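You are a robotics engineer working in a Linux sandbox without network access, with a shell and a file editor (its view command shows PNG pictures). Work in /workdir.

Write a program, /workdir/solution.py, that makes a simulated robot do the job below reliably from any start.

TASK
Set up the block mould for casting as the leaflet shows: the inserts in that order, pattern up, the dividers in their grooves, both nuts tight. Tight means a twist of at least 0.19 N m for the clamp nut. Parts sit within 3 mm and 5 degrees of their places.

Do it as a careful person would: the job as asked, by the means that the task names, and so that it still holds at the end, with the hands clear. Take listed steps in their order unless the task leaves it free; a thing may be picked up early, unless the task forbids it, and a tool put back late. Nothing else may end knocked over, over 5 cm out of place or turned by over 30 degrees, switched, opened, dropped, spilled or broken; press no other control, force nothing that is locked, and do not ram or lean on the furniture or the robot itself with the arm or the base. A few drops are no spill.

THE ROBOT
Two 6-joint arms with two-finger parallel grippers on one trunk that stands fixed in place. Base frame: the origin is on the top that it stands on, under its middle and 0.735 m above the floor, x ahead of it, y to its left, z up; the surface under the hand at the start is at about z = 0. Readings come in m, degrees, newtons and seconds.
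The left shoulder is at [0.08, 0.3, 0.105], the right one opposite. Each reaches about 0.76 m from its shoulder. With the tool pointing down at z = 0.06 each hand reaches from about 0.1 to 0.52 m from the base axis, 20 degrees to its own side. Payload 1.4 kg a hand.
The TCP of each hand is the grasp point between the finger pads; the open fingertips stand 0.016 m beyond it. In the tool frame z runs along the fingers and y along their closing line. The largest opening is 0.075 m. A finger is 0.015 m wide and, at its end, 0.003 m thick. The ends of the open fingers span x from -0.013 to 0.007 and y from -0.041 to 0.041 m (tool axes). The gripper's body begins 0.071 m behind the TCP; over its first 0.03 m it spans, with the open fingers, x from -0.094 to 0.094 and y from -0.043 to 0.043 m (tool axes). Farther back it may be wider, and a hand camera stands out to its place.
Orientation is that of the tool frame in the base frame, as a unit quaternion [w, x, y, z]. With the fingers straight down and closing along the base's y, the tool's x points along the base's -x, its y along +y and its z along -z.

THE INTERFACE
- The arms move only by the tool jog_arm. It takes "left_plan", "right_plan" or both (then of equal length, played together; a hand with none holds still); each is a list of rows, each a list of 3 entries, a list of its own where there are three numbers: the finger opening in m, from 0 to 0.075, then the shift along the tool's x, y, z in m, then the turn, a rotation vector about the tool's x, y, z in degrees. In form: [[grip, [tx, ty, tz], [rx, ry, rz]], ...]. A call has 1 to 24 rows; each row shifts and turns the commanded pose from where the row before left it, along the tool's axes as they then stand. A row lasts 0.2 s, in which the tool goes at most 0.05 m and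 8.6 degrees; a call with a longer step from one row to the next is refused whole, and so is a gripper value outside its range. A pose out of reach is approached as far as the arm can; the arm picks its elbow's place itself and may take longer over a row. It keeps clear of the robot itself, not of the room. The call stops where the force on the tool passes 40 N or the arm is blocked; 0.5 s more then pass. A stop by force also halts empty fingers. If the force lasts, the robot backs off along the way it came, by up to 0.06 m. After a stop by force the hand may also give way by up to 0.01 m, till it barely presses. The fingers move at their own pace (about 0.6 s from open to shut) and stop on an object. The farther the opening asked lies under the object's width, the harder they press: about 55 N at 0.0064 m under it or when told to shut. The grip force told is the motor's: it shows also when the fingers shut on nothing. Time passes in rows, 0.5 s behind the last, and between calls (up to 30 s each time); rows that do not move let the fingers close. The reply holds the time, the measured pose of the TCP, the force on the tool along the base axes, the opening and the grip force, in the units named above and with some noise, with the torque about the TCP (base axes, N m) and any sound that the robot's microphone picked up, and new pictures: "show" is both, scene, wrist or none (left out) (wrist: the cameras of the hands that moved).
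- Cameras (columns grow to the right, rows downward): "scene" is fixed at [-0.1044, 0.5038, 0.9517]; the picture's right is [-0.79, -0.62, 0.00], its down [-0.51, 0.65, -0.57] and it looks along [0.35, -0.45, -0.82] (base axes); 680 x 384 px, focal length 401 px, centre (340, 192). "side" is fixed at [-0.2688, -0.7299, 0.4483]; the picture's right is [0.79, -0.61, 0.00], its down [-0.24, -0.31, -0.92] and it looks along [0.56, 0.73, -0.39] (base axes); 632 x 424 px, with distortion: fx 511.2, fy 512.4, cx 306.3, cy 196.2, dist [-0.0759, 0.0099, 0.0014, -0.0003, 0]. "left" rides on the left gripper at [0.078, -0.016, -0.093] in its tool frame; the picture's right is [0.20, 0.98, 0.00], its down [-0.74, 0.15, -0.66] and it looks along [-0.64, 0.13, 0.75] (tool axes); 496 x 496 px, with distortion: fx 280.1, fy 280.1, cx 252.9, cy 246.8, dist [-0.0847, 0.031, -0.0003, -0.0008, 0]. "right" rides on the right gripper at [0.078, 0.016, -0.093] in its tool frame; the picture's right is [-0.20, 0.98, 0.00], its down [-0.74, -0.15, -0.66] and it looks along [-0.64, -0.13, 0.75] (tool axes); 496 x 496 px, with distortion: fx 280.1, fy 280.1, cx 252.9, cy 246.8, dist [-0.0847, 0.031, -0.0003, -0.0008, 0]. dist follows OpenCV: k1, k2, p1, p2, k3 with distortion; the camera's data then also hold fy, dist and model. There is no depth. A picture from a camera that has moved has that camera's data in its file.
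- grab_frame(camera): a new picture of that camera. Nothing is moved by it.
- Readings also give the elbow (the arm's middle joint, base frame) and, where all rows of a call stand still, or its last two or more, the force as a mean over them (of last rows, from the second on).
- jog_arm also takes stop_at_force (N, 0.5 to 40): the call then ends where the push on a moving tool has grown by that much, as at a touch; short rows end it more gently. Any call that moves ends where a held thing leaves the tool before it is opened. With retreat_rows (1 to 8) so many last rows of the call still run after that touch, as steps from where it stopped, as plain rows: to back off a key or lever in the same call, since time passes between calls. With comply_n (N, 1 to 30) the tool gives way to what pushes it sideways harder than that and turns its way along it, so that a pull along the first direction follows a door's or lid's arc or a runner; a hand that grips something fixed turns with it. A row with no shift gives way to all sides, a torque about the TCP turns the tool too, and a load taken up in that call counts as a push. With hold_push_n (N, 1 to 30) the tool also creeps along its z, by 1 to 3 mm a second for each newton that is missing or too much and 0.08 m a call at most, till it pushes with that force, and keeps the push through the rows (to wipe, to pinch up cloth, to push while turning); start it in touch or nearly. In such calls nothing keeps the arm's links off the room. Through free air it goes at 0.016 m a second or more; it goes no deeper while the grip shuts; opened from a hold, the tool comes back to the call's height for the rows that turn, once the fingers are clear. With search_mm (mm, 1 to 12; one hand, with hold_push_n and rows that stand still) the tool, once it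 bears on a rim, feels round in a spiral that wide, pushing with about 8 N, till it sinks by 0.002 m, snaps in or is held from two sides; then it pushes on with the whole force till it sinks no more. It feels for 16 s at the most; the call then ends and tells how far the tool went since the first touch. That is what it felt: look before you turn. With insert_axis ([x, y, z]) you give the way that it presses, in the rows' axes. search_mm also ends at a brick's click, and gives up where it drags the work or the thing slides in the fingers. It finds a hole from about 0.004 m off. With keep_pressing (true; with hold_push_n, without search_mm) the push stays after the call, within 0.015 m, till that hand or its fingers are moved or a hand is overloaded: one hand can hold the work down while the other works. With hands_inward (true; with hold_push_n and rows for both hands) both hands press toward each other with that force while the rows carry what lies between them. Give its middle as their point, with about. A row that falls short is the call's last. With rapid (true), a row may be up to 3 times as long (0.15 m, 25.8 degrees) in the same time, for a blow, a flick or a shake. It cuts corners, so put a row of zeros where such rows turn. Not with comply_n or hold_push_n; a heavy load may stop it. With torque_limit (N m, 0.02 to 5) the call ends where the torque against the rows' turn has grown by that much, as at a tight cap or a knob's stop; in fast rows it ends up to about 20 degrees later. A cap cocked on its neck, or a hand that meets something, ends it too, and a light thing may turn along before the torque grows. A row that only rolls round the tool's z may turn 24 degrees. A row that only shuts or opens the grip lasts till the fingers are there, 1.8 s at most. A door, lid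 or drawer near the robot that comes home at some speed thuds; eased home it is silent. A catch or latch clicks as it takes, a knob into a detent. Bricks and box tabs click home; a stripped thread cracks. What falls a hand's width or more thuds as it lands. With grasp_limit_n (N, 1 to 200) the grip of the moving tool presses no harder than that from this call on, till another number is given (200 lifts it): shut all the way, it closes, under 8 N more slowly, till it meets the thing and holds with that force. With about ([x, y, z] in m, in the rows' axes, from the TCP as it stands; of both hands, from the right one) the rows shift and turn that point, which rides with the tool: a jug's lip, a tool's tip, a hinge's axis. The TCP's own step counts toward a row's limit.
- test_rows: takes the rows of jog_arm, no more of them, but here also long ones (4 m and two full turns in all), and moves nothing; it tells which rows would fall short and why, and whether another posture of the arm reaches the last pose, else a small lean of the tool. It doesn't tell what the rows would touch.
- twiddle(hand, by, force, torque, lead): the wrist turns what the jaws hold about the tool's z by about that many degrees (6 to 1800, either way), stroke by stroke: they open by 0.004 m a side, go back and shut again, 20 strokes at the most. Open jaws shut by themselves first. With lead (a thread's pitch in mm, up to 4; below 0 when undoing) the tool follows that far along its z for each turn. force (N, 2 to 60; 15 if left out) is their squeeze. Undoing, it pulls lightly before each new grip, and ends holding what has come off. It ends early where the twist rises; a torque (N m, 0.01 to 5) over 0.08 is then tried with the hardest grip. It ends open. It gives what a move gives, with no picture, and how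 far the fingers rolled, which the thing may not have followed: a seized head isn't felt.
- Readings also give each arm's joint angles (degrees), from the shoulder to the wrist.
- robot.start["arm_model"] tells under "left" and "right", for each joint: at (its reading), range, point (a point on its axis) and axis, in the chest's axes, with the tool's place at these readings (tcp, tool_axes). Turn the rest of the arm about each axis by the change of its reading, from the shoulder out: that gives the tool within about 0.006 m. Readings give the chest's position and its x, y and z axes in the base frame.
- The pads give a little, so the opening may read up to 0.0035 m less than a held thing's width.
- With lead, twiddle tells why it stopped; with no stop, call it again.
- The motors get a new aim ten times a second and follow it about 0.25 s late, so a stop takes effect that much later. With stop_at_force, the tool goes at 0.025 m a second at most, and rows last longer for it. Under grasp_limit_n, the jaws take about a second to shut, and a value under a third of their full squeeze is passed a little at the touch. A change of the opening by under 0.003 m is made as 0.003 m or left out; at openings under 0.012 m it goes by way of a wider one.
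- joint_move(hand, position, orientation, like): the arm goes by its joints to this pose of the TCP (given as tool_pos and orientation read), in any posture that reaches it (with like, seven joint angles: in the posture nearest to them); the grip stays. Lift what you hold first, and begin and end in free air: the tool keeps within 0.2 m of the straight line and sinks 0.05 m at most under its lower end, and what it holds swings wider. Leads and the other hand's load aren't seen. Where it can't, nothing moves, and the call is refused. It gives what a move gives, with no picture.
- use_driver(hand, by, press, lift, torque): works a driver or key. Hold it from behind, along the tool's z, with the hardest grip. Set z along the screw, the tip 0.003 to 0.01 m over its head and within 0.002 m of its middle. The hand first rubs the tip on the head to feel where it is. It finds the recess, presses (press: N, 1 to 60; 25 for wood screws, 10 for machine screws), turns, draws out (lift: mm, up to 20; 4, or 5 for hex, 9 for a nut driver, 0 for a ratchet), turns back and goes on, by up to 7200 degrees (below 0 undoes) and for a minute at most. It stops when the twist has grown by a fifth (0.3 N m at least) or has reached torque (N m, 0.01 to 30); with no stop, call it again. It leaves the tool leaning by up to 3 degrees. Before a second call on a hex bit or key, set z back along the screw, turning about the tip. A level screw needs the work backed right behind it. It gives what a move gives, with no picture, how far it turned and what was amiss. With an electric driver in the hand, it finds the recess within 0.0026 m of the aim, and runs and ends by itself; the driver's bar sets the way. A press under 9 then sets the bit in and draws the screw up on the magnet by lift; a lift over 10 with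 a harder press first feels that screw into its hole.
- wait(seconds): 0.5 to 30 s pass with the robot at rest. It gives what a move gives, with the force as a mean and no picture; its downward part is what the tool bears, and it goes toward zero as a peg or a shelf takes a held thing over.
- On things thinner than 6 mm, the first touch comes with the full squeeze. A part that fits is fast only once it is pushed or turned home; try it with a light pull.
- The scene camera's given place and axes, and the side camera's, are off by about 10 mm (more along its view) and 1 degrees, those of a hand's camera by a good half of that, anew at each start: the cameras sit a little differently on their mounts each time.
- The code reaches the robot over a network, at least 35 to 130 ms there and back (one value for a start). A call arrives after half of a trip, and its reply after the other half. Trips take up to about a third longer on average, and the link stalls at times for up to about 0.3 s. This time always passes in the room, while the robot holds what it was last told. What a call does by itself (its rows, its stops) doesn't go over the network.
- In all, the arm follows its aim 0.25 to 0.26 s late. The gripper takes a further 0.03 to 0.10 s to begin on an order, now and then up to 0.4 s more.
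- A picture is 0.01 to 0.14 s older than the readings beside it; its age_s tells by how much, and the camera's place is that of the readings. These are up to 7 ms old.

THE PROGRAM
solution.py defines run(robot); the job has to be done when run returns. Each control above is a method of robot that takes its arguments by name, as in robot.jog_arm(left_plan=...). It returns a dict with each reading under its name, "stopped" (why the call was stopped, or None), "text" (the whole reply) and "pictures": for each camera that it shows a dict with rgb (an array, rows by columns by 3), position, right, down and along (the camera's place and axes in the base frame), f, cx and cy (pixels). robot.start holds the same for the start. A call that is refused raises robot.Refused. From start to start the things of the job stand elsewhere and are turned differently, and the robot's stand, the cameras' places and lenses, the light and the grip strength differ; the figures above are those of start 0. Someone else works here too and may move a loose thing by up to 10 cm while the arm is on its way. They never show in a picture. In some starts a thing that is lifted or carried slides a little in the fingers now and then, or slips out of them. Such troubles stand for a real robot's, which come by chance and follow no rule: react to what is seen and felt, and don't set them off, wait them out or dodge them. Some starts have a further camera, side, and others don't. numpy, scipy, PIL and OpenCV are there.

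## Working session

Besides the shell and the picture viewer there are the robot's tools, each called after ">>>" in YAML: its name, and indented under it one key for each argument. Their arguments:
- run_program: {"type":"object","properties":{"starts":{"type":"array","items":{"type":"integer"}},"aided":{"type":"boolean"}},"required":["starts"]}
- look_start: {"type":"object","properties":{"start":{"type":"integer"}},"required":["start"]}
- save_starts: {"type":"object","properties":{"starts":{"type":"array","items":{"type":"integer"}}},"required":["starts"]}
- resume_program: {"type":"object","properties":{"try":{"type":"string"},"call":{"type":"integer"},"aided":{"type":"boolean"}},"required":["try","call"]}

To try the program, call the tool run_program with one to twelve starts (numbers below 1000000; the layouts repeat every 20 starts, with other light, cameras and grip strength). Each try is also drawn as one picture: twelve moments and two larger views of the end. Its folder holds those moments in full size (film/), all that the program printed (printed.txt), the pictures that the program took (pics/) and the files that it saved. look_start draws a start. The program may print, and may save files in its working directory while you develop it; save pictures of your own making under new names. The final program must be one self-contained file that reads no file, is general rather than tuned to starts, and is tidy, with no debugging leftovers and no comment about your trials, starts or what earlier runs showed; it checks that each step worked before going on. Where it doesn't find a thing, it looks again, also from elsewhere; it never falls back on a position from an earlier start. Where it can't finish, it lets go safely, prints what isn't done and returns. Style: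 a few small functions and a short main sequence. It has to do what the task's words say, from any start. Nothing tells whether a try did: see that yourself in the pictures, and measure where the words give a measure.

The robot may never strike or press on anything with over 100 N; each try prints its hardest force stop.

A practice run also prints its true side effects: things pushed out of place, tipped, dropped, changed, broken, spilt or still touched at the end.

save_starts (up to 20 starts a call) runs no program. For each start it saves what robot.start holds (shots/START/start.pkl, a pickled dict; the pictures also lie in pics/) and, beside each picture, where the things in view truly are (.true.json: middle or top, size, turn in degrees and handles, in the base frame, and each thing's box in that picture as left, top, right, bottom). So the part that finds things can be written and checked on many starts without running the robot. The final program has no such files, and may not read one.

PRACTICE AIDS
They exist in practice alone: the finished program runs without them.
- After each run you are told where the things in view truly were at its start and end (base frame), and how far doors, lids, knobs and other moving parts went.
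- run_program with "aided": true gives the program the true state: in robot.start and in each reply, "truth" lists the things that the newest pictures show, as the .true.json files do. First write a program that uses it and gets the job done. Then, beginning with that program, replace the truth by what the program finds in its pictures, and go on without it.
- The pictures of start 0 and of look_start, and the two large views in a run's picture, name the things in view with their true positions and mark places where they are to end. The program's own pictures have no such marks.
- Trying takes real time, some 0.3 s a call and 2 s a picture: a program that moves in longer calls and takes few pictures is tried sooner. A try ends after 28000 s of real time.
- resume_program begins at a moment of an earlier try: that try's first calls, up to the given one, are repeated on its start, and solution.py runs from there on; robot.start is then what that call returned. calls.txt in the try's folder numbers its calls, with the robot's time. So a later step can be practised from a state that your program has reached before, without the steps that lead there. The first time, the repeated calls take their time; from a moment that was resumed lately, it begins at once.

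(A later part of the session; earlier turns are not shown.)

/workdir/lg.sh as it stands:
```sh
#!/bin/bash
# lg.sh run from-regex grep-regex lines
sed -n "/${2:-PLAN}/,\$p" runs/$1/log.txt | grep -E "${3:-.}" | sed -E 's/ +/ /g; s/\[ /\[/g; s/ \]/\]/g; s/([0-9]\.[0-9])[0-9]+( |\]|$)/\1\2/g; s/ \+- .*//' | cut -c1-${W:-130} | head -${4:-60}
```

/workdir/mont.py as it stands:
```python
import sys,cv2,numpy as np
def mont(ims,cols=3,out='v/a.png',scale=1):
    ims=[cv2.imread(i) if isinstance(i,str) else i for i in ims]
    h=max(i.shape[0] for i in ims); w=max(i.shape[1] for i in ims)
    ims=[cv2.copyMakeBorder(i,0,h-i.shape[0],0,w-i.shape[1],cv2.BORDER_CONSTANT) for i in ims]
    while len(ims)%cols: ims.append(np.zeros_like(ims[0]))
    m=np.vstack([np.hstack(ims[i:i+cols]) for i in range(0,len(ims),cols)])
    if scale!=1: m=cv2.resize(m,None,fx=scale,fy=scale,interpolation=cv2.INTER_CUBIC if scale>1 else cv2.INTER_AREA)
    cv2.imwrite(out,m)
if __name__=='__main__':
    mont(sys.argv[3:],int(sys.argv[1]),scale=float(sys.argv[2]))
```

```bash
cd /workdir; for s in 6 14 16; do echo == $s; grep -E "KNOWN divider|seen.*divider|PLAN divider|TROUBLE|RESULT divider|RETRY|MOULD|CHECKPOINT|SOUND|pick v.*|jog" runs/025_start$s/log.txt | sed -E 's/ +/ /g' | cut -c1-170 | sed -n '/KNOWN divider/,$p' | grep -vE "CHECKPOINT [1-4]" | head -70; done
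```

```text
== 6
KNOWN divider 0.77 tilt 0 TRUE [ 0.1 -0.3 1.2] tilt 0 dyaw -0.6
KNOWN divider 0.82 tilt 0 TRUE [ 0.1 -0.1 1.2] tilt 0 dyaw -0.4
KNOWN divider 0.77 tilt 0 TRUE [-0. -0.3 1.5] tilt 0 dyaw -0.1
KNOWN divider 0.88 tilt 0 TRUE [ 1. -0.2 -0.6] tilt 0 dyaw -0.3
CHECKPOINT 0 ready call 57 t 93.1
 pick v28 fit 0.87 tilt 0 TRUE [ 0.3 -0.1 -0.4] tilt 0 dyaw 0.2
 pick v35 fit 0.98 tilt 2 TRUE [ 1.1 -4. -7.8] tilt 0 dyaw 0.2
 pick v43 fit 0.72 tilt 21 TRUE [ -5.9 -10.8 4.3] tilt 18 dyaw -4.7
 pick v47 fit 0.95 tilt 2 TRUE [ 1.9 -3.5 -5.8] tilt 0 dyaw 0.5
 pick v54 fit 0.77 tilt 2 TRUE [-0.5 2.6 -1.1] tilt 0 dyaw -0.2
 pick v62 fit 0.60 tilt 1 TRUE [-0.7 -4.3 -0.1] tilt 0 dyaw -0.6
 pick v66 fit 0.91 tilt 1 TRUE [-0.1 0.5 -1.2] tilt 0 dyaw -0.1
CHECKPOINT 5 rail call 296 t 482.6
PLAN divider True right [ -4.6 0. 43.55 0. 166. 0. ] [369.59 -4.07 21.5 0. 0. -2.68]
 pick v73 fit 0.86 tilt 1 TRUE [0.8 0.5 0.6] tilt 0 dyaw 0.3
RETRY divider TRUE [-2. 1. 39.5] tilt 0 dyaw -1.0
RETRY divider TRUE [-1. 2. 40.5] tilt 0 dyaw 1.0
RETRY divider TRUE [-1. 4. 40.5] tilt 1 dyaw 1.0
RETRY divider TRUE [-3. 2. 40.5] tilt 0 dyaw 0.0
RETRY divider TRUE [-5. 2. 40.5] tilt 1 dyaw 0.0
RETRY divider TRUE [-4. 2. 40.5] tilt 0 dyaw 1.0
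TROUBLE the divider does not go in TRUE [-2.3 1.1 2.7] tilt 1 dyaw -0.3
MOULD [-0. 0. 0. 0. 0. -0.]
 seen v105 divider 0.64 0.56 tilt 1 0 TRUE [ -7.1 -23.7 -6.3] tilt 90 dyaw -82.8
 seen v105 divider 0.80 0.66 tilt 0 1 TRUE [-0.3 0.2 0.6] tilt 0 dyaw 0.0
 seen v105 divider 0.84 0.69 tilt 1 1 TRUE [-0.8 0.2 1.2] tilt 0 dyaw 0.5
 seen v105 divider 0.88 0.72 tilt 0 1 TRUE [-0.4 0.1 1.2] tilt 0 dyaw 0.2
PLAN divider True right [ -9.79 0. 42.54 0. 145. 0. ] [369.59 -4.07 21.5 0. 0. -2.68]
TROUBLE the divider is not where it was TRUE [ -7.1 -23.7 -6.3] tilt 90 dyaw -82.8
MOULD [0. 0. 0. 0. 0. 0.]
 seen v108 divider 0.50 0.49 tilt 1 0 TRUE [ -7.6 -23.4 -6.5] tilt 90 dyaw -81.9
 seen v108 divider 0.90 0.76 tilt 1 1 TRUE [-0.3 0.2 0.7] tilt 0 dyaw -0.0
 seen v108 divider 0.85 0.70 tilt 0 1 TRUE [-0.8 0.3 1.7] tilt 0 dyaw 0.5
 seen v108 divider 0.90 0.74 tilt 1 1 TRUE [-0.4 0.2 1.3] tilt 0 dyaw 0.3
PLAN divider True right [ -4.6 0. 43.55 0. 166. 0. ] [369.59 -4.07 21.5 0. 0. -2.68]
 pick v110 fit 0.49 tilt 3 TRUE [ -3. -26.2 -3.9] tilt 90 dyaw -83.6
TROUBLE the divider is not where it was TRUE [ -3. -26.2 -3.9] tilt 90 dyaw -83.6
MOULD [-0. 0. 0. 0. 0. 0.]
 seen v112 divider 0.47 0.51 tilt 0 0 TRUE [ -6.2 -25. -6.3] tilt 90 dyaw -84.5
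 seen v112 divider 0.88 0.74 tilt 1 1 TRUE [-0.6 0.3 0.9] tilt 0 dyaw 0.1
 seen v112 divider 0.84 0.69 tilt 0 1 TRUE [-0.8 0.2 1.3] tilt 0 dyaw 0.3
 seen v112 divider 0.85 0.70 tilt 1 1 TRUE [-0.5 0.2 1.1] tilt 0 dyaw 0.2
PLAN divider True right [ -9.79 0. 42.54 0. 145. 0. ] [369.59 -4.07 21.5 0. 0. -2.68]
TROUBLE the divider is not where it was TRUE [ -6.2 -25. -6.3] tilt 90 dyaw -84.5
MOULD [-0. 0. 0. 0. 0. 0.]
 seen v115 divider 0.45 0.55 tilt 0 0 TRUE [ -7.9 -24.7 -6.3] tilt 90 dyaw -84.1
 seen v115 divider 0.89 0.75 tilt 1 1 TRUE [-0.3 0.1 0.5] tilt 0 dyaw 0.3
 seen v115 divider 0.80 0.65 tilt 0 1 TRUE [-0.4 0.3 1.3] tilt 0 dyaw 0.2
 seen v115 divider 0.85 0.69 tilt 1 1 TRUE [-0.1 0. 1. ] tilt 0 dyaw 0.3
PLAN divider True right [ -4.6 0. 43.55 0. 166. 0. ] [369.59 -4.07 21.5 0. 0. -2.68]
 pick v117 fit 0.49 tilt 2 TRUE [ -6.2 -25.3 -4.6] tilt 90 dyaw -81.7
TROUBLE the divider is not where it was TRUE [ -6.2 -25.3 -4.6] tilt 90 dyaw -81.7
MOULD [0. 0. 0. 0. 0. 0.]
 seen v119 divider 0.84 0.70 tilt 1 1 TRUE [-0.2 0.1 0.7] tilt 0 dyaw 0.1
 seen v119 divider 0.78 0.64 tilt 0 1 TRUE [-0.6 0.1 1.5] tilt 0 dyaw 0.3
 seen v119 divider 0.95 0.79 tilt 0 1 TRUE [-0.5 0.1 1.6] tilt 0 dyaw 0.3
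 seen v120 divider 0.62 0.50 tilt 0 1 TRUE [6. 6.3 0. ] tilt 0 dyaw -0.4
 seen v120 divider 1.00 0.87 tilt 1 1 TRUE [-0.9 -0.2 0.1] tilt 0 dyaw -0.3
 seen v121 divider 0.86 0.71 tilt 0 1 TRUE [ 0.5 -0.2 1.1] tilt 0 dyaw -0.5
 seen v121 divider 0.93 0.77 tilt 0 1 TRUE [ 0.7 -0.4 1.7] tilt 0 dyaw 0.1
 seen v122 divider 0.91 0.76 tilt 0 1 TRUE [-0.2 0.9 2.3] tilt 0 dyaw 0.1
 seen v123 divider 0.88 0.75 tilt 0 1 TRUE [-1.3 -0.5 1.4] tilt 0 dyaw -0.2
 seen v123 divider 0.99 0.87 tilt 0 1 TRUE [-0.7 -0.3 -0.3] tilt 0 dyaw -0.5
 seen v126 divider 0.84 0.72 tilt 1 1 TRUE [0.3 3.9 2.8] tilt 0 dyaw 0.3
 seen v126 divider 0.93 0.81 tilt 1 1 TRUE [0.4 4. 2.2] tilt 0 dyaw 0.2
 seen v128 divider 0.86 0.74 tilt 0 1 TRUE [ 3.3 4.2 -0.4] tilt 0 dyaw -0.5
 seen v128 divider 0.91 0.78 tilt 1 1 TRUE [4.5 4.9 0.8] tilt 0 dyaw -0.7
 seen v130 divider 0.93 0.77 tilt 1 1 TRUE [1.5 2. 0.2] tilt 0 dyaw -0.4
 seen v137 divider 0.86 0.65 tilt 0 1 TRUE [4.4 3.2 0.9] tilt 0 dyaw -0.1
PLAN divider True right [ -4.6 0. 43.55 0. 166. 0. ] [369.59 -4.07 21.5 0. 0. -2.68]
== 14
KNOWN divider 0.65 tilt 1 TRUE [ 0.9 -0.7 0.3] tilt 0 dyaw 0.1
KNOWN divider 0.86 tilt 1 TRUE [-0.1 -0.3 -0.1] tilt 0 dyaw 0.2
KNOWN divider 0.85 tilt 1 TRUE [ 0.1 -0.4 0.1] tilt 0 dyaw 0.4
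KNOWN divider 0.84 tilt 1 TRUE [ 0.3 -0.5 -0.2] tilt 0 dyaw -0.1
CHECKPOINT 0 ready call 57 t 100.9
 pick v29 fit 0.98 tilt 1 TRUE [ 0.6 -6.9 -1.5] tilt 0 dyaw -0.2
TROUBLE the pyramid insert cannot be reached TRUE [ 1.4 -9.8 -1.7] tilt 12 dyaw 0.8
MOULD [ 0. 0. 0. 0. 0. -0.]
TROUBLE the pyramid insert cannot be reached TRUE [1.8 4.7 0.3] tilt 12 dyaw 0.6
MOULD [ 0. 0. 0. 0. 0. -0.]
TROUBLE the pyramid insert cannot be reached TRUE [ 2. -5.5 0.5] tilt 12 dyaw 0.4
MOULD [ 0. 0. 0. 0. 0. -0.]
 pick v44 fit 0.99 tilt 11 TRUE [ 2.1 -2.1 -2.2] tilt 12 dyaw 0.6
 pick v48 fit 0.97 tilt 1 TRUE [-0.4 -4. -0.9] tilt 0 dyaw 0.5
 pick v56 fit 0.88 tilt 1 TRUE [-1. -1.5 0.9] tilt 0 dyaw 0.4
 pick v63 fit 0.84 tilt 3 TRUE [-1.9 1.2 -0.8] tilt 0 dyaw 0.0
 pick v70 fit 0.91 tilt 0 TRUE [-1.5 -3.7 0.2] tilt 0 dyaw -0.1
CHECKPOINT 5 rail call 458 t 479.4
PLAN divider False right [ -2.69 0. 43.4 0. 173. 0. ] [201.4 -4.59 9.5 0. 0. 85.76]
 pick v76 fit 0.69 tilt 1 TRUE [-0.1 2.7 1.6] tilt 0 dyaw -0.0
 seen v82 divider 0.88 0.74 tilt 1 1 TRUE [-0.6 0.8 1.5] tilt 0 dyaw 0.6
 seen v82 divider 0.85 0.70 tilt 0 1 TRUE [-0. -0.5 0.4] tilt 0 dyaw 0.1
 seen v84 divider 0.87 0.74 tilt 1 1 TRUE [-0.6 -2.7 3.1] tilt 0 dyaw 0.3
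 seen v84 divider 0.91 0.79 tilt 1 1 TRUE [-0.5 -3. 3.4] tilt 0 dyaw 0.3
 seen v84 divider 0.94 0.83 tilt 1 1 TRUE [-0.6 -3.4 3.5] tilt 0 dyaw -0.0
 seen v86 divider 0.85 0.74 tilt 1 1 TRUE [1.1 4.9 2.3] tilt 0 dyaw -0.1
 seen v86 divider 0.88 0.75 tilt 1 1 TRUE [1.1 4.6 1.5] tilt 0 dyaw -0.3
 seen v87 divider 0.88 0.71 tilt 1 1 TRUE [2.4 3.9 2.6] tilt 0 dyaw -0.2
 seen v87 divider 0.93 0.77 tilt 1 1 TRUE [2.5 4.5 1.5] tilt 0 dyaw 0.1
 seen v87 divider 0.96 0.81 tilt 1 1 TRUE [2.4 3.1 2. ] tilt 0 dyaw -0.0
PLAN divider True left [ -8.17 0. 43.12 0. 152. 0. ] [331.72 130.15 21.5 0. 0. -4.24]
 pick v113 fit 0.84 tilt 1 TRUE [-1.7 0.1 1.8] tilt 0 dyaw -0.0
RESULT divider v119 0.62 0.60 proud 2.9 [ 0.07 -0.29 2.88 0.76 0.03 -0.17] TRUE [0. 1. 0.5] tilt 0 dyaw 1.0
CHECKPOINT 6 divider call 590 t 697.7
PLAN divider True right [ -6.43 0. 43.46 0. 159. 0. ] [327.58 74.3 21.5 0. 0. -4.24]
 pick v121 fit 0.83 tilt 0 TRUE [-0.8 0.2 1.3] tilt 0 dyaw 0.0
RETRY divider TRUE [ 4. 2. 39.5] tilt 2 dyaw 1.0
RESULT divider v133 0.75 0.76 proud -1.9 [-0.07 0.04 -2.04 0.01 0.19 0.19] TRUE [-1. 1. 0.5] tilt 0 dyaw 0.0
CHECKPOINT 7 divider call 637 t 794.6
PLAN divider True right [ -4.6 0. 43.55 0. 166. 0. ] [323.44 18.45 21.5 0. 0. -4.24]
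 pick v135 fit 0.70 tilt 0 TRUE [-0. 0.9 1.5] tilt 0 dyaw 0.1
RESULT divider v141 0.85 0.88 proud -1.3 [ 0. -0.07 -1.33 0.43 -0.01 -0.24] TRUE [-0. 0. 0.5] tilt 0 dyaw 0.0
CHECKPOINT 8 divider call 669 t 852.0
== 16
KNOWN divider 0.70 tilt 0 TRUE [-0.1 0.4 0.6] tilt 0 dyaw -0.2
KNOWN divider 0.80 tilt 0 TRUE [-0.2 -0. 1.1] tilt 0 dyaw -0.4
KNOWN divider 0.75 tilt 0 TRUE [0.4 0.3 0.2] tilt 0 dyaw -0.3
KNOWN divider 0.78 tilt 1 TRUE [-1. -2.1 2.4] tilt 0 dyaw -0.1
CHECKPOINT 0 ready call 62 t 97.8
 pick v35 fit 0.79 tilt 0 TRUE [ 1. 0.5 -2.1] tilt 0 dyaw 0.2
 pick v43 fit 0.96 tilt 2 TRUE [ 3.3 -7.1 -0.8] tilt 0 dyaw -0.4
 pick v50 fit 0.97 tilt 16 TRUE [ 4.4 -7. -0.5] tilt 17 dyaw -1.5
 pick v57 fit 0.89 tilt 1 TRUE [ 1.3 -5.5 2.1] tilt 0 dyaw -0.1
 pick v64 fit 0.85 tilt 1 TRUE [ 1.3 2.2 -2. ] tilt 0 dyaw 0.3
CHECKPOINT 5 rail call 227 t 363.3
PLAN divider True right [ -8.17 0. 43.12 0. 152. 0. ] [383.34 75.4 21.5 0. 0. -2.92]
 pick v71 fit 0.72 tilt 1 TRUE [ 2.3 -0.8 1. ] tilt 0 dyaw 0.8
RETRY divider TRUE [21. -0. 39.5] tilt 5 dyaw 0.0
RETRY divider TRUE [19. -1. 39.5] tilt 4 dyaw 2.0
RETRY divider TRUE [18. -3. 39.5] tilt 4 dyaw 0.0
RETRY divider TRUE [16. -2. 39.5] tilt 5 dyaw 0.0
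RETRY divider TRUE [13. -2. 39.5] tilt 5 dyaw 2.0
RETRY divider TRUE [14. -3. 39.5] tilt 5 dyaw 1.0
TROUBLE the divider does not go in TRUE [13.9 -3.5 -6.7] tilt 3 dyaw 0.0
MOULD [-0. -0. 0. 0. 0. 0.]
 seen v105 divider 1.00 0.86 tilt 0 1 TRUE [ 0.5 -0.1 -0.2] tilt 0 dyaw -0.3
 seen v105 divider 0.91 0.77 tilt 0 1 TRUE [-0.8 -0.5 1. ] tilt 0 dyaw 0.1
 seen v105 divider 0.94 0.79 tilt 1 1 TRUE [-1.5 -0.6 1.7] tilt 0 dyaw 0.4
 seen v106 divider 0.68 0.60 tilt 0 0 TRUE [ 0.8 -35.1 0.6] tilt 0 dyaw 0.5
 seen v106 divider 0.89 0.75 tilt 0 1 TRUE [-1.1 0.3 1.4] tilt 0 dyaw -0.5
 seen v106 divider 0.88 0.75 tilt 0 1 TRUE [-1.3 0.3 1.6] tilt 0 dyaw -0.4
PLAN divider True right [ -9.79 0. 42.54 0. 145. 0. ] [383.34 75.4 21.5 0. 0. -2.92]
TROUBLE the divider is not where it was TRUE [ 0.8 -35.1 -0.4] tilt 0 dyaw 0.5
MOULD [-0. 0. 0. 0. 0. 0.]
 seen v109 divider 0.93 0.79 tilt 1 1 TRUE [ 0.7 0.2 -0.3] tilt 0 dyaw -1.0
 seen v109 divider 0.93 0.79 tilt 0 1 TRUE [-0.2 -0.1 0.6] tilt 0 dyaw 0.0
 seen v109 divider 0.89 0.75 tilt 1 1 TRUE [-0.9 -0.3 1. ] tilt 0 dyaw 0.3
 seen v110 divider 0.58 0.56 tilt 1 0 TRUE [ -5. -31.2 1.7] tilt 0 dyaw 0.3
 seen v110 divider 0.91 0.79 tilt 1 1 TRUE [-0.8 -1.5 2.7] tilt 0 dyaw -0.3
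PLAN divider True right [-11.26 0. 41.73 0. 138. 0. ] [383.34 75.4 21.5 0. 0. -2.92]
 pick v112 fit 0.46 tilt 1 TRUE [24.1 22.9 -8.7] tilt 110 dyaw 0.8
TROUBLE the divider is not where it was TRUE [24.1 22.9 -8.7] tilt 110 dyaw 0.8
MOULD [-0. -0. 0. 0. 0. 0.]
 seen v114 divider 0.84 0.70 tilt 0 1 TRUE [ 0.3 -0.7 -0.4] tilt 0 dyaw 0.1
 seen v114 divider 0.88 0.74 tilt 0 1 TRUE [-1.4 -1. 1. ] tilt 0 dyaw 0.1
 seen v114 divider 0.87 0.72 tilt 1 1 TRUE [-0.4 -1.7 0.8] tilt 0 dyaw 0.0
 seen v115 divider 0.60 0.65 tilt 1 0 TRUE [ -5.2 -33.2 1.8] tilt 0 dyaw 0.2
 seen v115 divider 0.68 0.56 tilt 0 1 TRUE [ 5.1 0.6 -0.3] tilt 0 dyaw -0.4
 seen v115 divider 0.98 0.86 tilt 1 1 TRUE [-0.9 -1.4 2.6] tilt 0 dyaw -0.3
PLAN divider True right [ -9.79 0. 42.54 0. 145. 0. ] [383.34 75.4 21.5 0. 0. -2.92]
 pick v117 fit 0.50 tilt 1 TRUE [20.7 16.5 -9.1] tilt 110 dyaw 0.2
TROUBLE the divider is not where it was TRUE [20.7 16.5 -9.1] tilt 110 dyaw 0.2
MOULD [-0. -0. 0. 0. 0. 0.]
 seen v119 divider 0.83 0.69 tilt 0 1 TRUE [-0.5 -0.8 0.5] tilt 0 dyaw -0.1
 seen v119 divider 0.81 0.67 tilt 1 1 TRUE [-1.4 -1.3 1.3] tilt 0 dyaw -0.1
 seen v119 divider 0.91 0.77 tilt 1 1 TRUE [-0.3 -1.9 0.7] tilt 0 dyaw 0.1
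 seen v120 divider 0.63 0.74 tilt 0 0 TRUE [ -5.9 -32.7 0. ] tilt 0 dyaw 0.3
PLAN divider True right [ -9.79 0. 42.54 0. 145. 0. ] [383.34 75.4 21.5 0. 0. -2.92]
 pick v122 fit 0.38 tilt 0 TRUE [ 14.8 18.9 -12.2] tilt 110 dyaw -0.7
TROUBLE the divider is not where it was TRUE [ 14.8 18.9 -12.2] tilt 110 dyaw -0.7
MOULD [-0. -0. 0. 0. 0. 0.]
 seen v124 divider 1.00 0.87 tilt 0 1 TRUE [ 0.3 -0.4 0.2] tilt 0 dyaw -0.3
 seen v124 divider 0.87 0.73 tilt 1 1 TRUE [-0.9 -0.7 1.1] tilt 0 dyaw -0.0
 seen v124 divider 0.81 0.67 tilt 1 1 TRUE [-1.5 -0.8 2. ] tilt 0 dyaw 0.2
 seen v125 divider 0.51 0.68 tilt 1 0 TRUE [ -6.3 -32.1 -0.9] tilt 0 dyaw 0.4
 seen v125 divider 0.95 0.82 tilt 1 1 TRUE [-0.6 -1.1 2.4] tilt 0 dyaw -0.5
PLAN divider True right [ -9.79 0. 42.54 0. 145. 0. ] [383.34 75.4 21.5 0. 0. -2.92]
TROUBLE the divider is not where it was TRUE [ -6.3 -32.1 -0.9] tilt 0 dyaw 0.4
MOULD [-0. -0. 0. 0. 0. 0.]
 seen v128 divider 0.96 0.82 tilt 1 1 TRUE [ 0.6 0.1 -0.3] tilt 0 dyaw -0.9
 seen v128 divider 0.90 0.76 tilt 0 1 TRUE [-0.3 -0.1 0.7] tilt 0 dyaw 0.1
 seen v128 divider 0.93 0.79 tilt 1 1 TRUE [-1. -0.1 1.3] tilt 0 dyaw 0.4
 seen v129 divider 0.45 0.68 tilt 1 0 TRUE [ -5.5 -30.8 1.4] tilt 0 dyaw 0.4
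 seen v129 divider 0.76 0.63 tilt 0 1 TRUE [ 2.6 0.7 -0.5] tilt 0 dyaw -0.1
```

```bash
cd /workdir; W=150 ./lg.sh 025_start6 "CHECKPOINT 5" . 75; echo; W=150 ./lg.sh 025_start16 "CHECKPOINT 5" . 50
```

```text
CHECKPOINT 5 rail call 296 t 482.6
PLAN divider True right [-4.6 0. 43.5 0. 166. 0.] [369.5 -4.0 21.5 0. 0. -2.6]
 travel right 3 clear 19 [-1.1 -8.1 119.0 55.4 -0.1 0.8]
 v72 fixture n253 0.7 [0.1 -1.9 1.7 0.9 0.1 0.0]
 v72 divider n101 0.8 [-0.3 -0.7 -0.4 0.2 0.0 -0.6]
 v72 divider n101 0.8 [-0.3 -0.7 -0.4 0.2 0.0 -0.6]
 inspect v72 fit 0.8 [] [-0.3 -0.6 -0.4 0.2 0.0 -0.6]
 v73 fixture n199 0.7 [0.1 1.0 0.0 -0.0 0.1 -0.1]
 v73 divider n105 0.8 [-0.3 -0.0 0.1 -0.0 0.0 -0.1]
 pick v73 fit 0.8 tilt 1 TRUE [0.8 0.5 0.6] tilt 0 dyaw 0.3
 closed 4.8 58.1 [-0.1 0. -0.3 0. 0.3 0.]
 v74 fixture n206 0.7 [-0.0 0.5 -0.4 0.0 0.0 -0.2]
 v74 divider n69 0.7 [-0.9 0.0 0.3 0.1 -1.4 -0.0]
 v74 divider n69 0.7 [-1.7 -0.0 1.6 0.1 -1.4 -0.2]
 held fit 0.7 0.7 v74 1 [-0.9 0.0 0.0 0.1 -1.0 -0.0] TRUE [-0.2 0.2 1.4] tilt 1 dyaw 0.3
 travel right 3 clear 29 [42.6 36.7 57.6 76.8 9.6 44.1]
 v75 fixture n643 0.8 [-2.4 -0.4 -8.0 -1.0 -0.2 0.2]
 v75 divider n72 0.7 [-1.0 0.1 0.3 0.0 -1.4 0.0]
 v75 divider n64 0.6 [-5.6 0.1 -0.2 -0.1 10.4 0.1]
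 held fit 0.7 0.6 v75 1 [-1.0 0.1 0.0 0.0 -1.0 0.0] TRUE [-0.6 0.7 0.6] tilt 2 dyaw 0.0
 off [-3.1 0.1 -2.4 -0.6 7.4 0.0] 3.2
 settle 2.5 [1.9 -1.4 -0.1 0.1 -0.3 -0.1] lag [0.1 -0.6 -0.1 0.0 0.0 0.0]
 settle 1.3 [1.0 0.3 1.4 0.1 -0.0 -0.0] lag [0.1 -0.6 0.1 -0.0 0.0 0.0]
 v76 fixture n630 0.8 [-0.7 -0.3 -0.0 -0.1 -0.1 0.1]
 v76 divider n72 0.7 [-0.9 0.0 0.3 -0.0 -1.4 0.]
 v76 divider n77 0.8 [-1.8 -0.0 1.9 -0.0 -1.5 -0.1]
 held fit 0.7 0.8 v76 1 [-1.7 -0.0 1.7 -0.0 -1.2 -0.1] TRUE [-1.6 0.3 2.1] tilt 6 dyaw -0.3
 off [1.7 0.6 -0.3 -0. -0.1 0.2] 1.9
 settle 1.4 [0.1 -1.2 1.7 0.0 0.0 -0.0] lag [0.2 -0.6 0.1 -0.1 0.0 0.0]
 settle 0.5 [0.1 0.3 0.6 0.1 -0.1 0.0] lag [0.2 -0.5 0.1 -0.1 0.0 0.0]
 v77 fixture n636 0.8 [0.8 0.6 -0.2 -0.0 0.0 -0.0]
 v77 divider n78 0.8 [-0.0 -0.0 0.0 -0.0 0.0 -0.1]
 v77 divider n77 0.8 [-0.2 -0.0 0.6 -0.0 0.2 -0.1]
 held fit 0.8 0.8 v77 1 [-1.7 -0.0 1.7 -0.1 -1.1 -0.1] TRUE [-1.9 0.2 2.4] tilt 6 dyaw -0.0
 off [1.2 -0.1 0.4 0.1 -0.1 0.0] 1.1
 v78 fixture n631 0.8 [-0.0 -0.4 0.9 0.2 -0. 0.0]
 v78 divider n66 0.7 [0.1 -0.0 0.1 0. 0.9 -0.1]
 v78 divider n62 0.6 [-4.8 0.1 -1.3 -0.0 13.2 0.0]
 held fit 0.7 0.6 v78 1 [-1.7 -0.0 1.8 -0. -0.2 -0.1] TRUE [-1.5 1.1 2.7] tilt 0 dyaw -0.3
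 sunk TRUE [-2. 1. 39.5] tilt 0 dyaw -1.0
RETRY divider TRUE [-2. 1. 39.5] tilt 0 dyaw -1.0
 v79 fixture n639 0.8 [0.1 -0.3 -0.1 -0.0 0.1 -0.1]
 v79 divider n81 0.8 [-0.2 -0.0 -0.0 -0.0 -0.6 -0.1]
 v79 divider n56 0.6 [-4.2 0.0 -1.0 0.0 10.6 0.0]
 held fit 0.8 0.6 v79 1 [-1.8 -0.0 1.8 -0.0 -0.8 -0.1] TRUE [-1.7 0.7 2.7] tilt 0 dyaw 0.4
 v80 fixture n641 0.8 [0.0 -0.0 -0.0 -0.0 -0. -0.]
 v80 divider n78 0.8 [-0. -0.0 0.0 -0.0 -0.0 -0.1]
 v80 divider n60 0.6 [-3.9 0.0 -1.2 0.0 11.5 0.0]
 held fit 0.8 0.6 v80 1 [-1.8 -0.0 1.8 -0.0 -0.9 -0.1] TRUE [-1.8 0.7 2.8] tilt 0 dyaw 0.4
 off [0.5 1.4 5.0 0.4 5.7 -0.3] 2.9
 settle 1.3 [-0.7 0.7 -0.8 0.0 0.1 0.2] lag [0.1 -0.5 0.0 -0.0 0.1 0.0]
 settle 1.2 [-1.0 0.5 -1.2 -0.1 0.0 -0.0] lag [0.1 -0.5 -0.0 0.0 0.0 -0.0]
 v81 fixture n625 0.8 [-0.6 0.6 -0.8 -0.0 -0.3 0.2]
 v81 divider n81 0.8 [-0.0 -0.0 0.0 -0.0 -0.2 -0.0]
 v81 divider n79 0.8 [-0.2 -0.0 0.3 -0.0 -0.2 -0.0]
 held fit 0.8 0.8 v81 1 [-1.8 -0.0 1.9 -0.0 -1.1 -0.0] TRUE [-2.5 0.1 2.4] tilt 6 dyaw -0.2
 off [-1.6 -0.2 -2.2 -0.1 0.1 0.1] 1.6
 settle 1.9 [1.4 -0.9 1.7 0.2 -0.4 -0.0] lag [0.2 -0.3 -0.1 0.2 0.0 0.0]
 settle 2.2 [-1.8 1.2 -1.8 -0.1 0.1 0.0] lag [0.0 -0.4 -0.3 0.2 0.0 -0.0]
 v82 fixture n628 0.8 [0.3 0.4 -0.0 -0.0 -0.0 -0.1]
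 v82 divider n75 0.8 [-0.0 -0.0 0.1 -0.0 -0.0 -0.1]
 v82 divider n77 0.8 [-0.3 -0.1 0.7 -0.0 0.1 -0.1]
 held fit 0.8 0.8 v82 1 [-1.8 -0.0 1.9 -0.0 -0.9 -0.1] TRUE [-2.2 0.4 3.] tilt 6 dyaw 0.1
 off [-2.0 0.5 -1.7 -0.2 0.3 -0.1] 2.0
 settle 1.1 [0.2 1.0 -1.5 -0.0 0.1 0.0] lag [0.0 -0.5 -0.2 0.2 0.0 -0.0]
 settle 1.1 [0.8 -0.2 1.1 -0.1 -0.2 -0.2] lag [0.0 -0.5 -0.0 0.1 -0.0 -0.1]
 v83 fixture n619 0.8 [-0.6 -1.1 0.5 0.1 0.0 0.2]
 v83 divider n81 0.8 [0.0 -0.0 0.0 -0.0 -0.1 -0.0]
 v83 divider n73 0.8 [-0.5 -0.0 0.2 -0.0 1.5 -0.0]
 held fit 0.8 0.8 v83 1 [-1.8 -0.0 1.9 -0.0 -1.0 -0.0] TRUE [-2. 1. 2.4] tilt 6 dyaw 0.0
 off [0.4 0.9 1.5 -0.0 -0.3 -0.0] 1.1
 v84 fixture n629 0.8 [1.2 0.2 0.7 0.1 0.1 -0.1]
 v84 divider n65 0.7 [0.1 -0.0 0.1 0. 0.7 -0.1]
 v84 divider n64 0.6 [-4.3 0.0 -0.7 0.0 11.1 0.0]
 held fit 0.7 0.6 v84 1 [-1.8 -0.0 1.9 0. -0.1 -0.1] TRUE [-1.2 0.5 3.1] tilt 0 dyaw 0.5

CHECKPOINT 5 rail call 227 t 363.3
PLAN divider True right [-8.1 0. 43.1 0. 152. 0.] [383.3 75.4 21.5 0. 0. -2.9]
 travel left 3 clear 20 [52.9 -6.7 92.3 76.6 0.9 2.4]
 travel right 1 clear 19 [19.9 -16.2 126.0 46.0 6.8 18.6]
 v70 fixture n161 0.5 [8.3 3.7 -1.2 -0.7 0.9 -1.5]
 v70 divider n106 0.9 [-6.1 0.0 -2.7 -0.8 -0.3 -2.0]
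 v70 divider n104 0.8 [-7.5 0.1 -3.5 -0.3 0.1 -2.2]
 inspect v70 fit 0.9 [] [-5.9 -0.2 -2.7 -0.8 -0.3 -2.0]
 v71 fixture n195 0.7 [5.7 2.7 -2.7 1.0 -0.7 1.1]
 v71 divider n86 0.7 [2.8 -1.3 1.1 0.2 0.1 1.2]
 pick v71 fit 0.7 tilt 1 TRUE [2.3 -0.8 1.] tilt 0 dyaw 0.8
 closed 4.6 59.1 [-0.4 0. -0.6 0. -0.0 0.]
 v72 fixture n208 0.7 [0.4 -0.4 -0.0 -0.0 -0.1 0.2]
 v72 divider n34 0.3 [-2.1 0.3 0.3 0.1 -0.4 0.2]
 v72 divider n55 0.5 [4.9 -0.3 -12.0 0.1 3.7 -0.0]
 held fit 0.3 0.5 v72 1 [3.9 -0.3 -12.8 0.1 3.7 -0.0] TRUE [13.1 -4.7 -8.1] tilt 4 dyaw 0.4
 travel right 3 clear 30 [54.5 43.9 46.9 71.2 24.2 50.2]
 v73 fixture n386 0.7 [2.0 1.3 -1.4 -0.5 -0.7 0.3]
 v73 divider n47 0.4 [2.0 -0.3 -0.7 -0.2 -0.3 -0.1]
 v73 divider n56 0.5 [2.5 -0.0 -4.1 -0.1 -3.9 0.0]
 held fit 0.4 0.5 v73 1 [7.9 -0.1 -16.4 -0.1 -0.2 0.0] TRUE [18.7 -5. -9.] tilt 4 dyaw 0.3
 off [-1.7 -2.1 2.0 -0.5 4.0 -0.2] 3.2
 settle 0.6 [0.3 -0.4 -0.9 -0.1 0.0 -0.0] lag [0.0 -0.0 0.0 -0.0 -0.0 0.0]
 v74 fixture n351 0.7 [-0.6 -0.6 0.5 -0.2 0.0 -0.]
 v74 divider n56 0.5 [-0.2 -0.0 0.1 0.1 -0.1 -0.0]
 v74 divider n51 0.5 [-0.3 -0.0 0.4 0.0 -0.0 -0.0]
 held fit 0.5 0.5 v74 1 [7.7 0.0 -16.2 0.1 -0.3 -0.0] TRUE [19.3 -5. -7.1] tilt 8 dyaw 1.2
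 off [-0.1 -0.2 -0.8 -0.5 -0.1 -0.1] 0.3
 v75 fixture n331 0.6 [-0.2 -1.2 1.6 0.2 0.1 0.0]
 v75 divider n56 0.5 [-0.2 0.1 0.1 -0.0 -0.0 0.1]
 v75 divider n53 0.5 [-0.9 0.0 0.9 -0.1 -0.3 -0.0]
 held fit 0.5 0.5 v75 1 [7.7 0.1 -16.2 -0.0 -0.2 0.1] TRUE [18.9 -4.2 -9.] tilt 5 dyaw 0.5
 sunk TRUE [21. -0. 39.5] tilt 5 dyaw 0.0
RETRY divider TRUE [21. -0. 39.5] tilt 5 dyaw 0.0
 v76 fixture n370 0.7 [-0.7 -0.8 -1.0 -0.1 -0.0 0.1]
 v76 divider n46 0.4 [-1.0 0.0 0.1 0.0 -1.2 0.0]
 v76 divider n49 0.4 [-1.2 0.0 1.5 -0.0 -0.4 -0.0]
 held fit 0.4 0.4 v76 1 [7.1 0.1 -15.8 0.0 -1.4 0.0] TRUE [17.2 -4.1 -9.] tilt 1 dyaw 0.9
 v77 fixture n367 0.6 [0.1 -0.0 0.1 0.0 -0.0 0.0]
 v77 divider n47 0.4 [-0.8 0.0 0.2 0.0 -0.7 0.0]
 v77 divider n51 0.5 [-1.3 -0.0 0.6 0.0 -1.1 -0.0]
 held fit 0.4 0.5 v77 1 [6.7 0.0 -15.4 0.0 -2.1 0.0] TRUE [16.2 -3.9 -9.2] tilt 1 dyaw 0.9
 off [0.5 0.7 3.0 -0.4 5.1 0.1] 1.8
 settle 1.1 [-0.3 0.9 0.8 0.1 -0.0 0.0] lag [-0.0 -0.1 0.1 -0.1 -0.0 -0.0]
 settle 0.6 [-0.6 -0.2 0.6 0.1 -0.1 0.0] lag [-0.0 0.0 -0.0 0.0 -0.0 -0.0]
 v78 fixture n351 0.6 [0.6 1.3 -0.7 -0.1 -0.2 -0.0]
 v78 divider n52 0.5 [0.4 0.3 0.2 -0.0 0.5 0.3]
 v78 divider n48 0.5 [0.8 0.2 1.3 -0.1 1.7 0.2]
 held fit 0.5 0.5 v78 1 [7.4 0.3 -15.6 -0.0 -0.9 0.3] TRUE [18.1 -4.7 -8.] tilt 7 dyaw 0.3
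 off [-1.3 -1.1 0.1 0.2 1.3 -0.2] 1.8
```

```bash
cd /workdir; cat ov.py lib.py; for s in 1 2 6 7 8 11 12 14 15 16; do echo $s $(grep -c "RETRY divider" runs/025_start$s/log.txt) $(grep -E "RETRY|TROUBLE" runs/025_start$s/log.txt | cut -d' ' -f1-3 | sort | uniq -c | tr '\n' ';'); done
```

```text
"""ov.py run cols zoom crop n n n : overlay the logged matches"""
from lib import *
R=load(sys.argv[1]);z=float(sys.argv[3]);crop=int(sys.argv[4]);ims=[]
for n in sys.argv[5:]:
    r=R[int(n)];v=mkview(r)
    im=cv2.resize((255*(v.rgb[...,::-1].clip(0,255)/255)**.7).astype(np.uint8),None,fx=z,fy=z,interpolation=cv2.INTER_CUBIC)
    for k,(name,P,sh) in enumerate(r['matches']):
        for p in (P+.5)*z-.5: cv2.circle(im,tuple(int(x) for x in np.rint(p*8)),5,(0,255,0) if name=='fixture' else [(255,255,0),(0,255,255),(255,0,255)][k%3],-1,cv2.LINE_AA,3)
    if crop:
        c=v.pixels(carry(r['pose'],np.array([[0,0,.025]])))[0]*z;h=int(crop*z/2);x,y=np.clip(c-h,0,SIZE*z-2*h).astype(int);im=im[y:y+2*h,x:x+2*h].copy()
    else: im=im[:int(420*z)].copy()
    cv2.putText(im,n,(4,16),0,.6,(255,255,255),2);ims.append(im)
mont(ims,int(sys.argv[2]))
import glob,pickle,time,sys,os
for _f in sorted(glob.glob('/workdir/src/[a-y]_*.py')): exec(compile(open(_f).read(),_f,'exec'))
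from mont import mont
np.set_printoptions(precision=2,suppress=True,linewidth=150)
def cam_of(p):
    T=shift(*p['position']);T[:3,:3]=Rotation.from_matrix(np.array([p['right'],p['down'],p['along']]).T).as_matrix();return T
def tool_of(r,s):
    T=shift(*r[s+'_tool_pos']);T[:3,:3]=Rotation.from_quat(np.roll(r[s+'_orientation'],-1)).as_matrix();return T
def oldviews(path):
    log=pickle.load(open(path,'rb'));out=[];last=None
    for s,r in log:
        if 'left_tool_pos' in r: last=r
        if 'taken' in r:
            p=r['pictures'][s];T=tool_of(last,s)
            v=View(p,cam_of(p),hand_shape(last[s+'_width']).at(T));v.tool=T;v.side=s;v.w=last[s+'_width'];v.truth=r.get('truth');v.reading=last
            out.append(v)
    return out
def draw(v,shapes,hiders=Shape(),z=2,gamma=.7,crop=None):
    im=(255*(v.rgb[...,::-1].clip(0,255)/255)**gamma).astype(np.uint8)
    im=cv2.resize(im,None,fx=z,fy=z,interpolation=cv2.INTER_CUBIC)
    allp=[]
    for k,s in enumerate(shapes):
        L=v.lines(s,hiders)
        if len(L)==0: continue
        P=(v.pixels(L.mean(1))+.5)*z-.5;allp.append(P)
        for p in P: cv2.circle(im,tuple(int(x) for x in np.rint(p*8)),6,[(0,255,0),(255,255,0),(0,255,255),(255,0,255)][k%4],-1,cv2.LINE_AA,3)
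    if crop and allp:
        c=(allp[0].min(0)+allp[0].max(0))/2;h=crop*z//2
        x,y=np.clip(c-h,0,SIZE*z-2*h).astype(int);im=im[y:y+2*h,x:x+2*h]
    return im
exec(open('/workdir/dev/devlog.py').read())
def load(run):
    R=pickle.load(open(f'runs/{run}/views.pkl','rb'))
    for r in R: r['run']=run
    return R
def mkview(r,camera=None):
    p=dict(r['picture']);p['rgb']=cv2.imread('runs/%s/v%03d.png'%(r['run'],r['n']))[...,::-1].copy()
    cam=r['camera'] if camera is None else camera
    pose=cam@inv(r['camera'])@r['pose']
    v=View(p,cam,hand_shape(r['opening']).at(pose),r.get('grey',0.));v.pose=pose;v.rec=r;v.n=r['n']
    return v
1 1 1 RETRY divider TRUE; 1 RETRY rail TRUE; 1 TROUBLE a pose;
2 0 1 TROUBLE a pose; 1 TROUBLE in putting; 1 TROUBLE the fingers; 1 TROUBLE the way;
6 7 7 RETRY divider TRUE; 5 TROUBLE the divider;
7 0 1 TROUBLE the flower; 2 TROUBLE the nut;
8 0
11 0 3 RETRY flower insert; 6 RETRY rail TRUE; 1 TROUBLE a pose; 1 TROUBLE the fingers; 2 TROUBLE the rail; 1 TROUBLE the way;
12 3 1 RETRY clamp bar; 3 RETRY divider TRUE; 1 RETRY flower insert; 1 RETRY pyramid insert; 1 TROUBLE a pose;
14 1 1 RETRY divider TRUE; 3 TROUBLE the pyramid;
15 1 1 RETRY divider TRUE; 1 RETRY ring insert; 1 TROUBLE the fingers; 1 TROUBLE the flower; 1 TROUBLE the way;
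16 6 6 RETRY divider TRUE; 7 TROUBLE the divider;
```

```bash
cd /workdir; python3 ov.py 025_start16 3 2.2 210 70 71 72 73 74 75 && cp v/a.png v/b.png; python3 ov.py 025_start6 3 2.2 210 77 78 83 84 89 90
```

```text
(no output)
```

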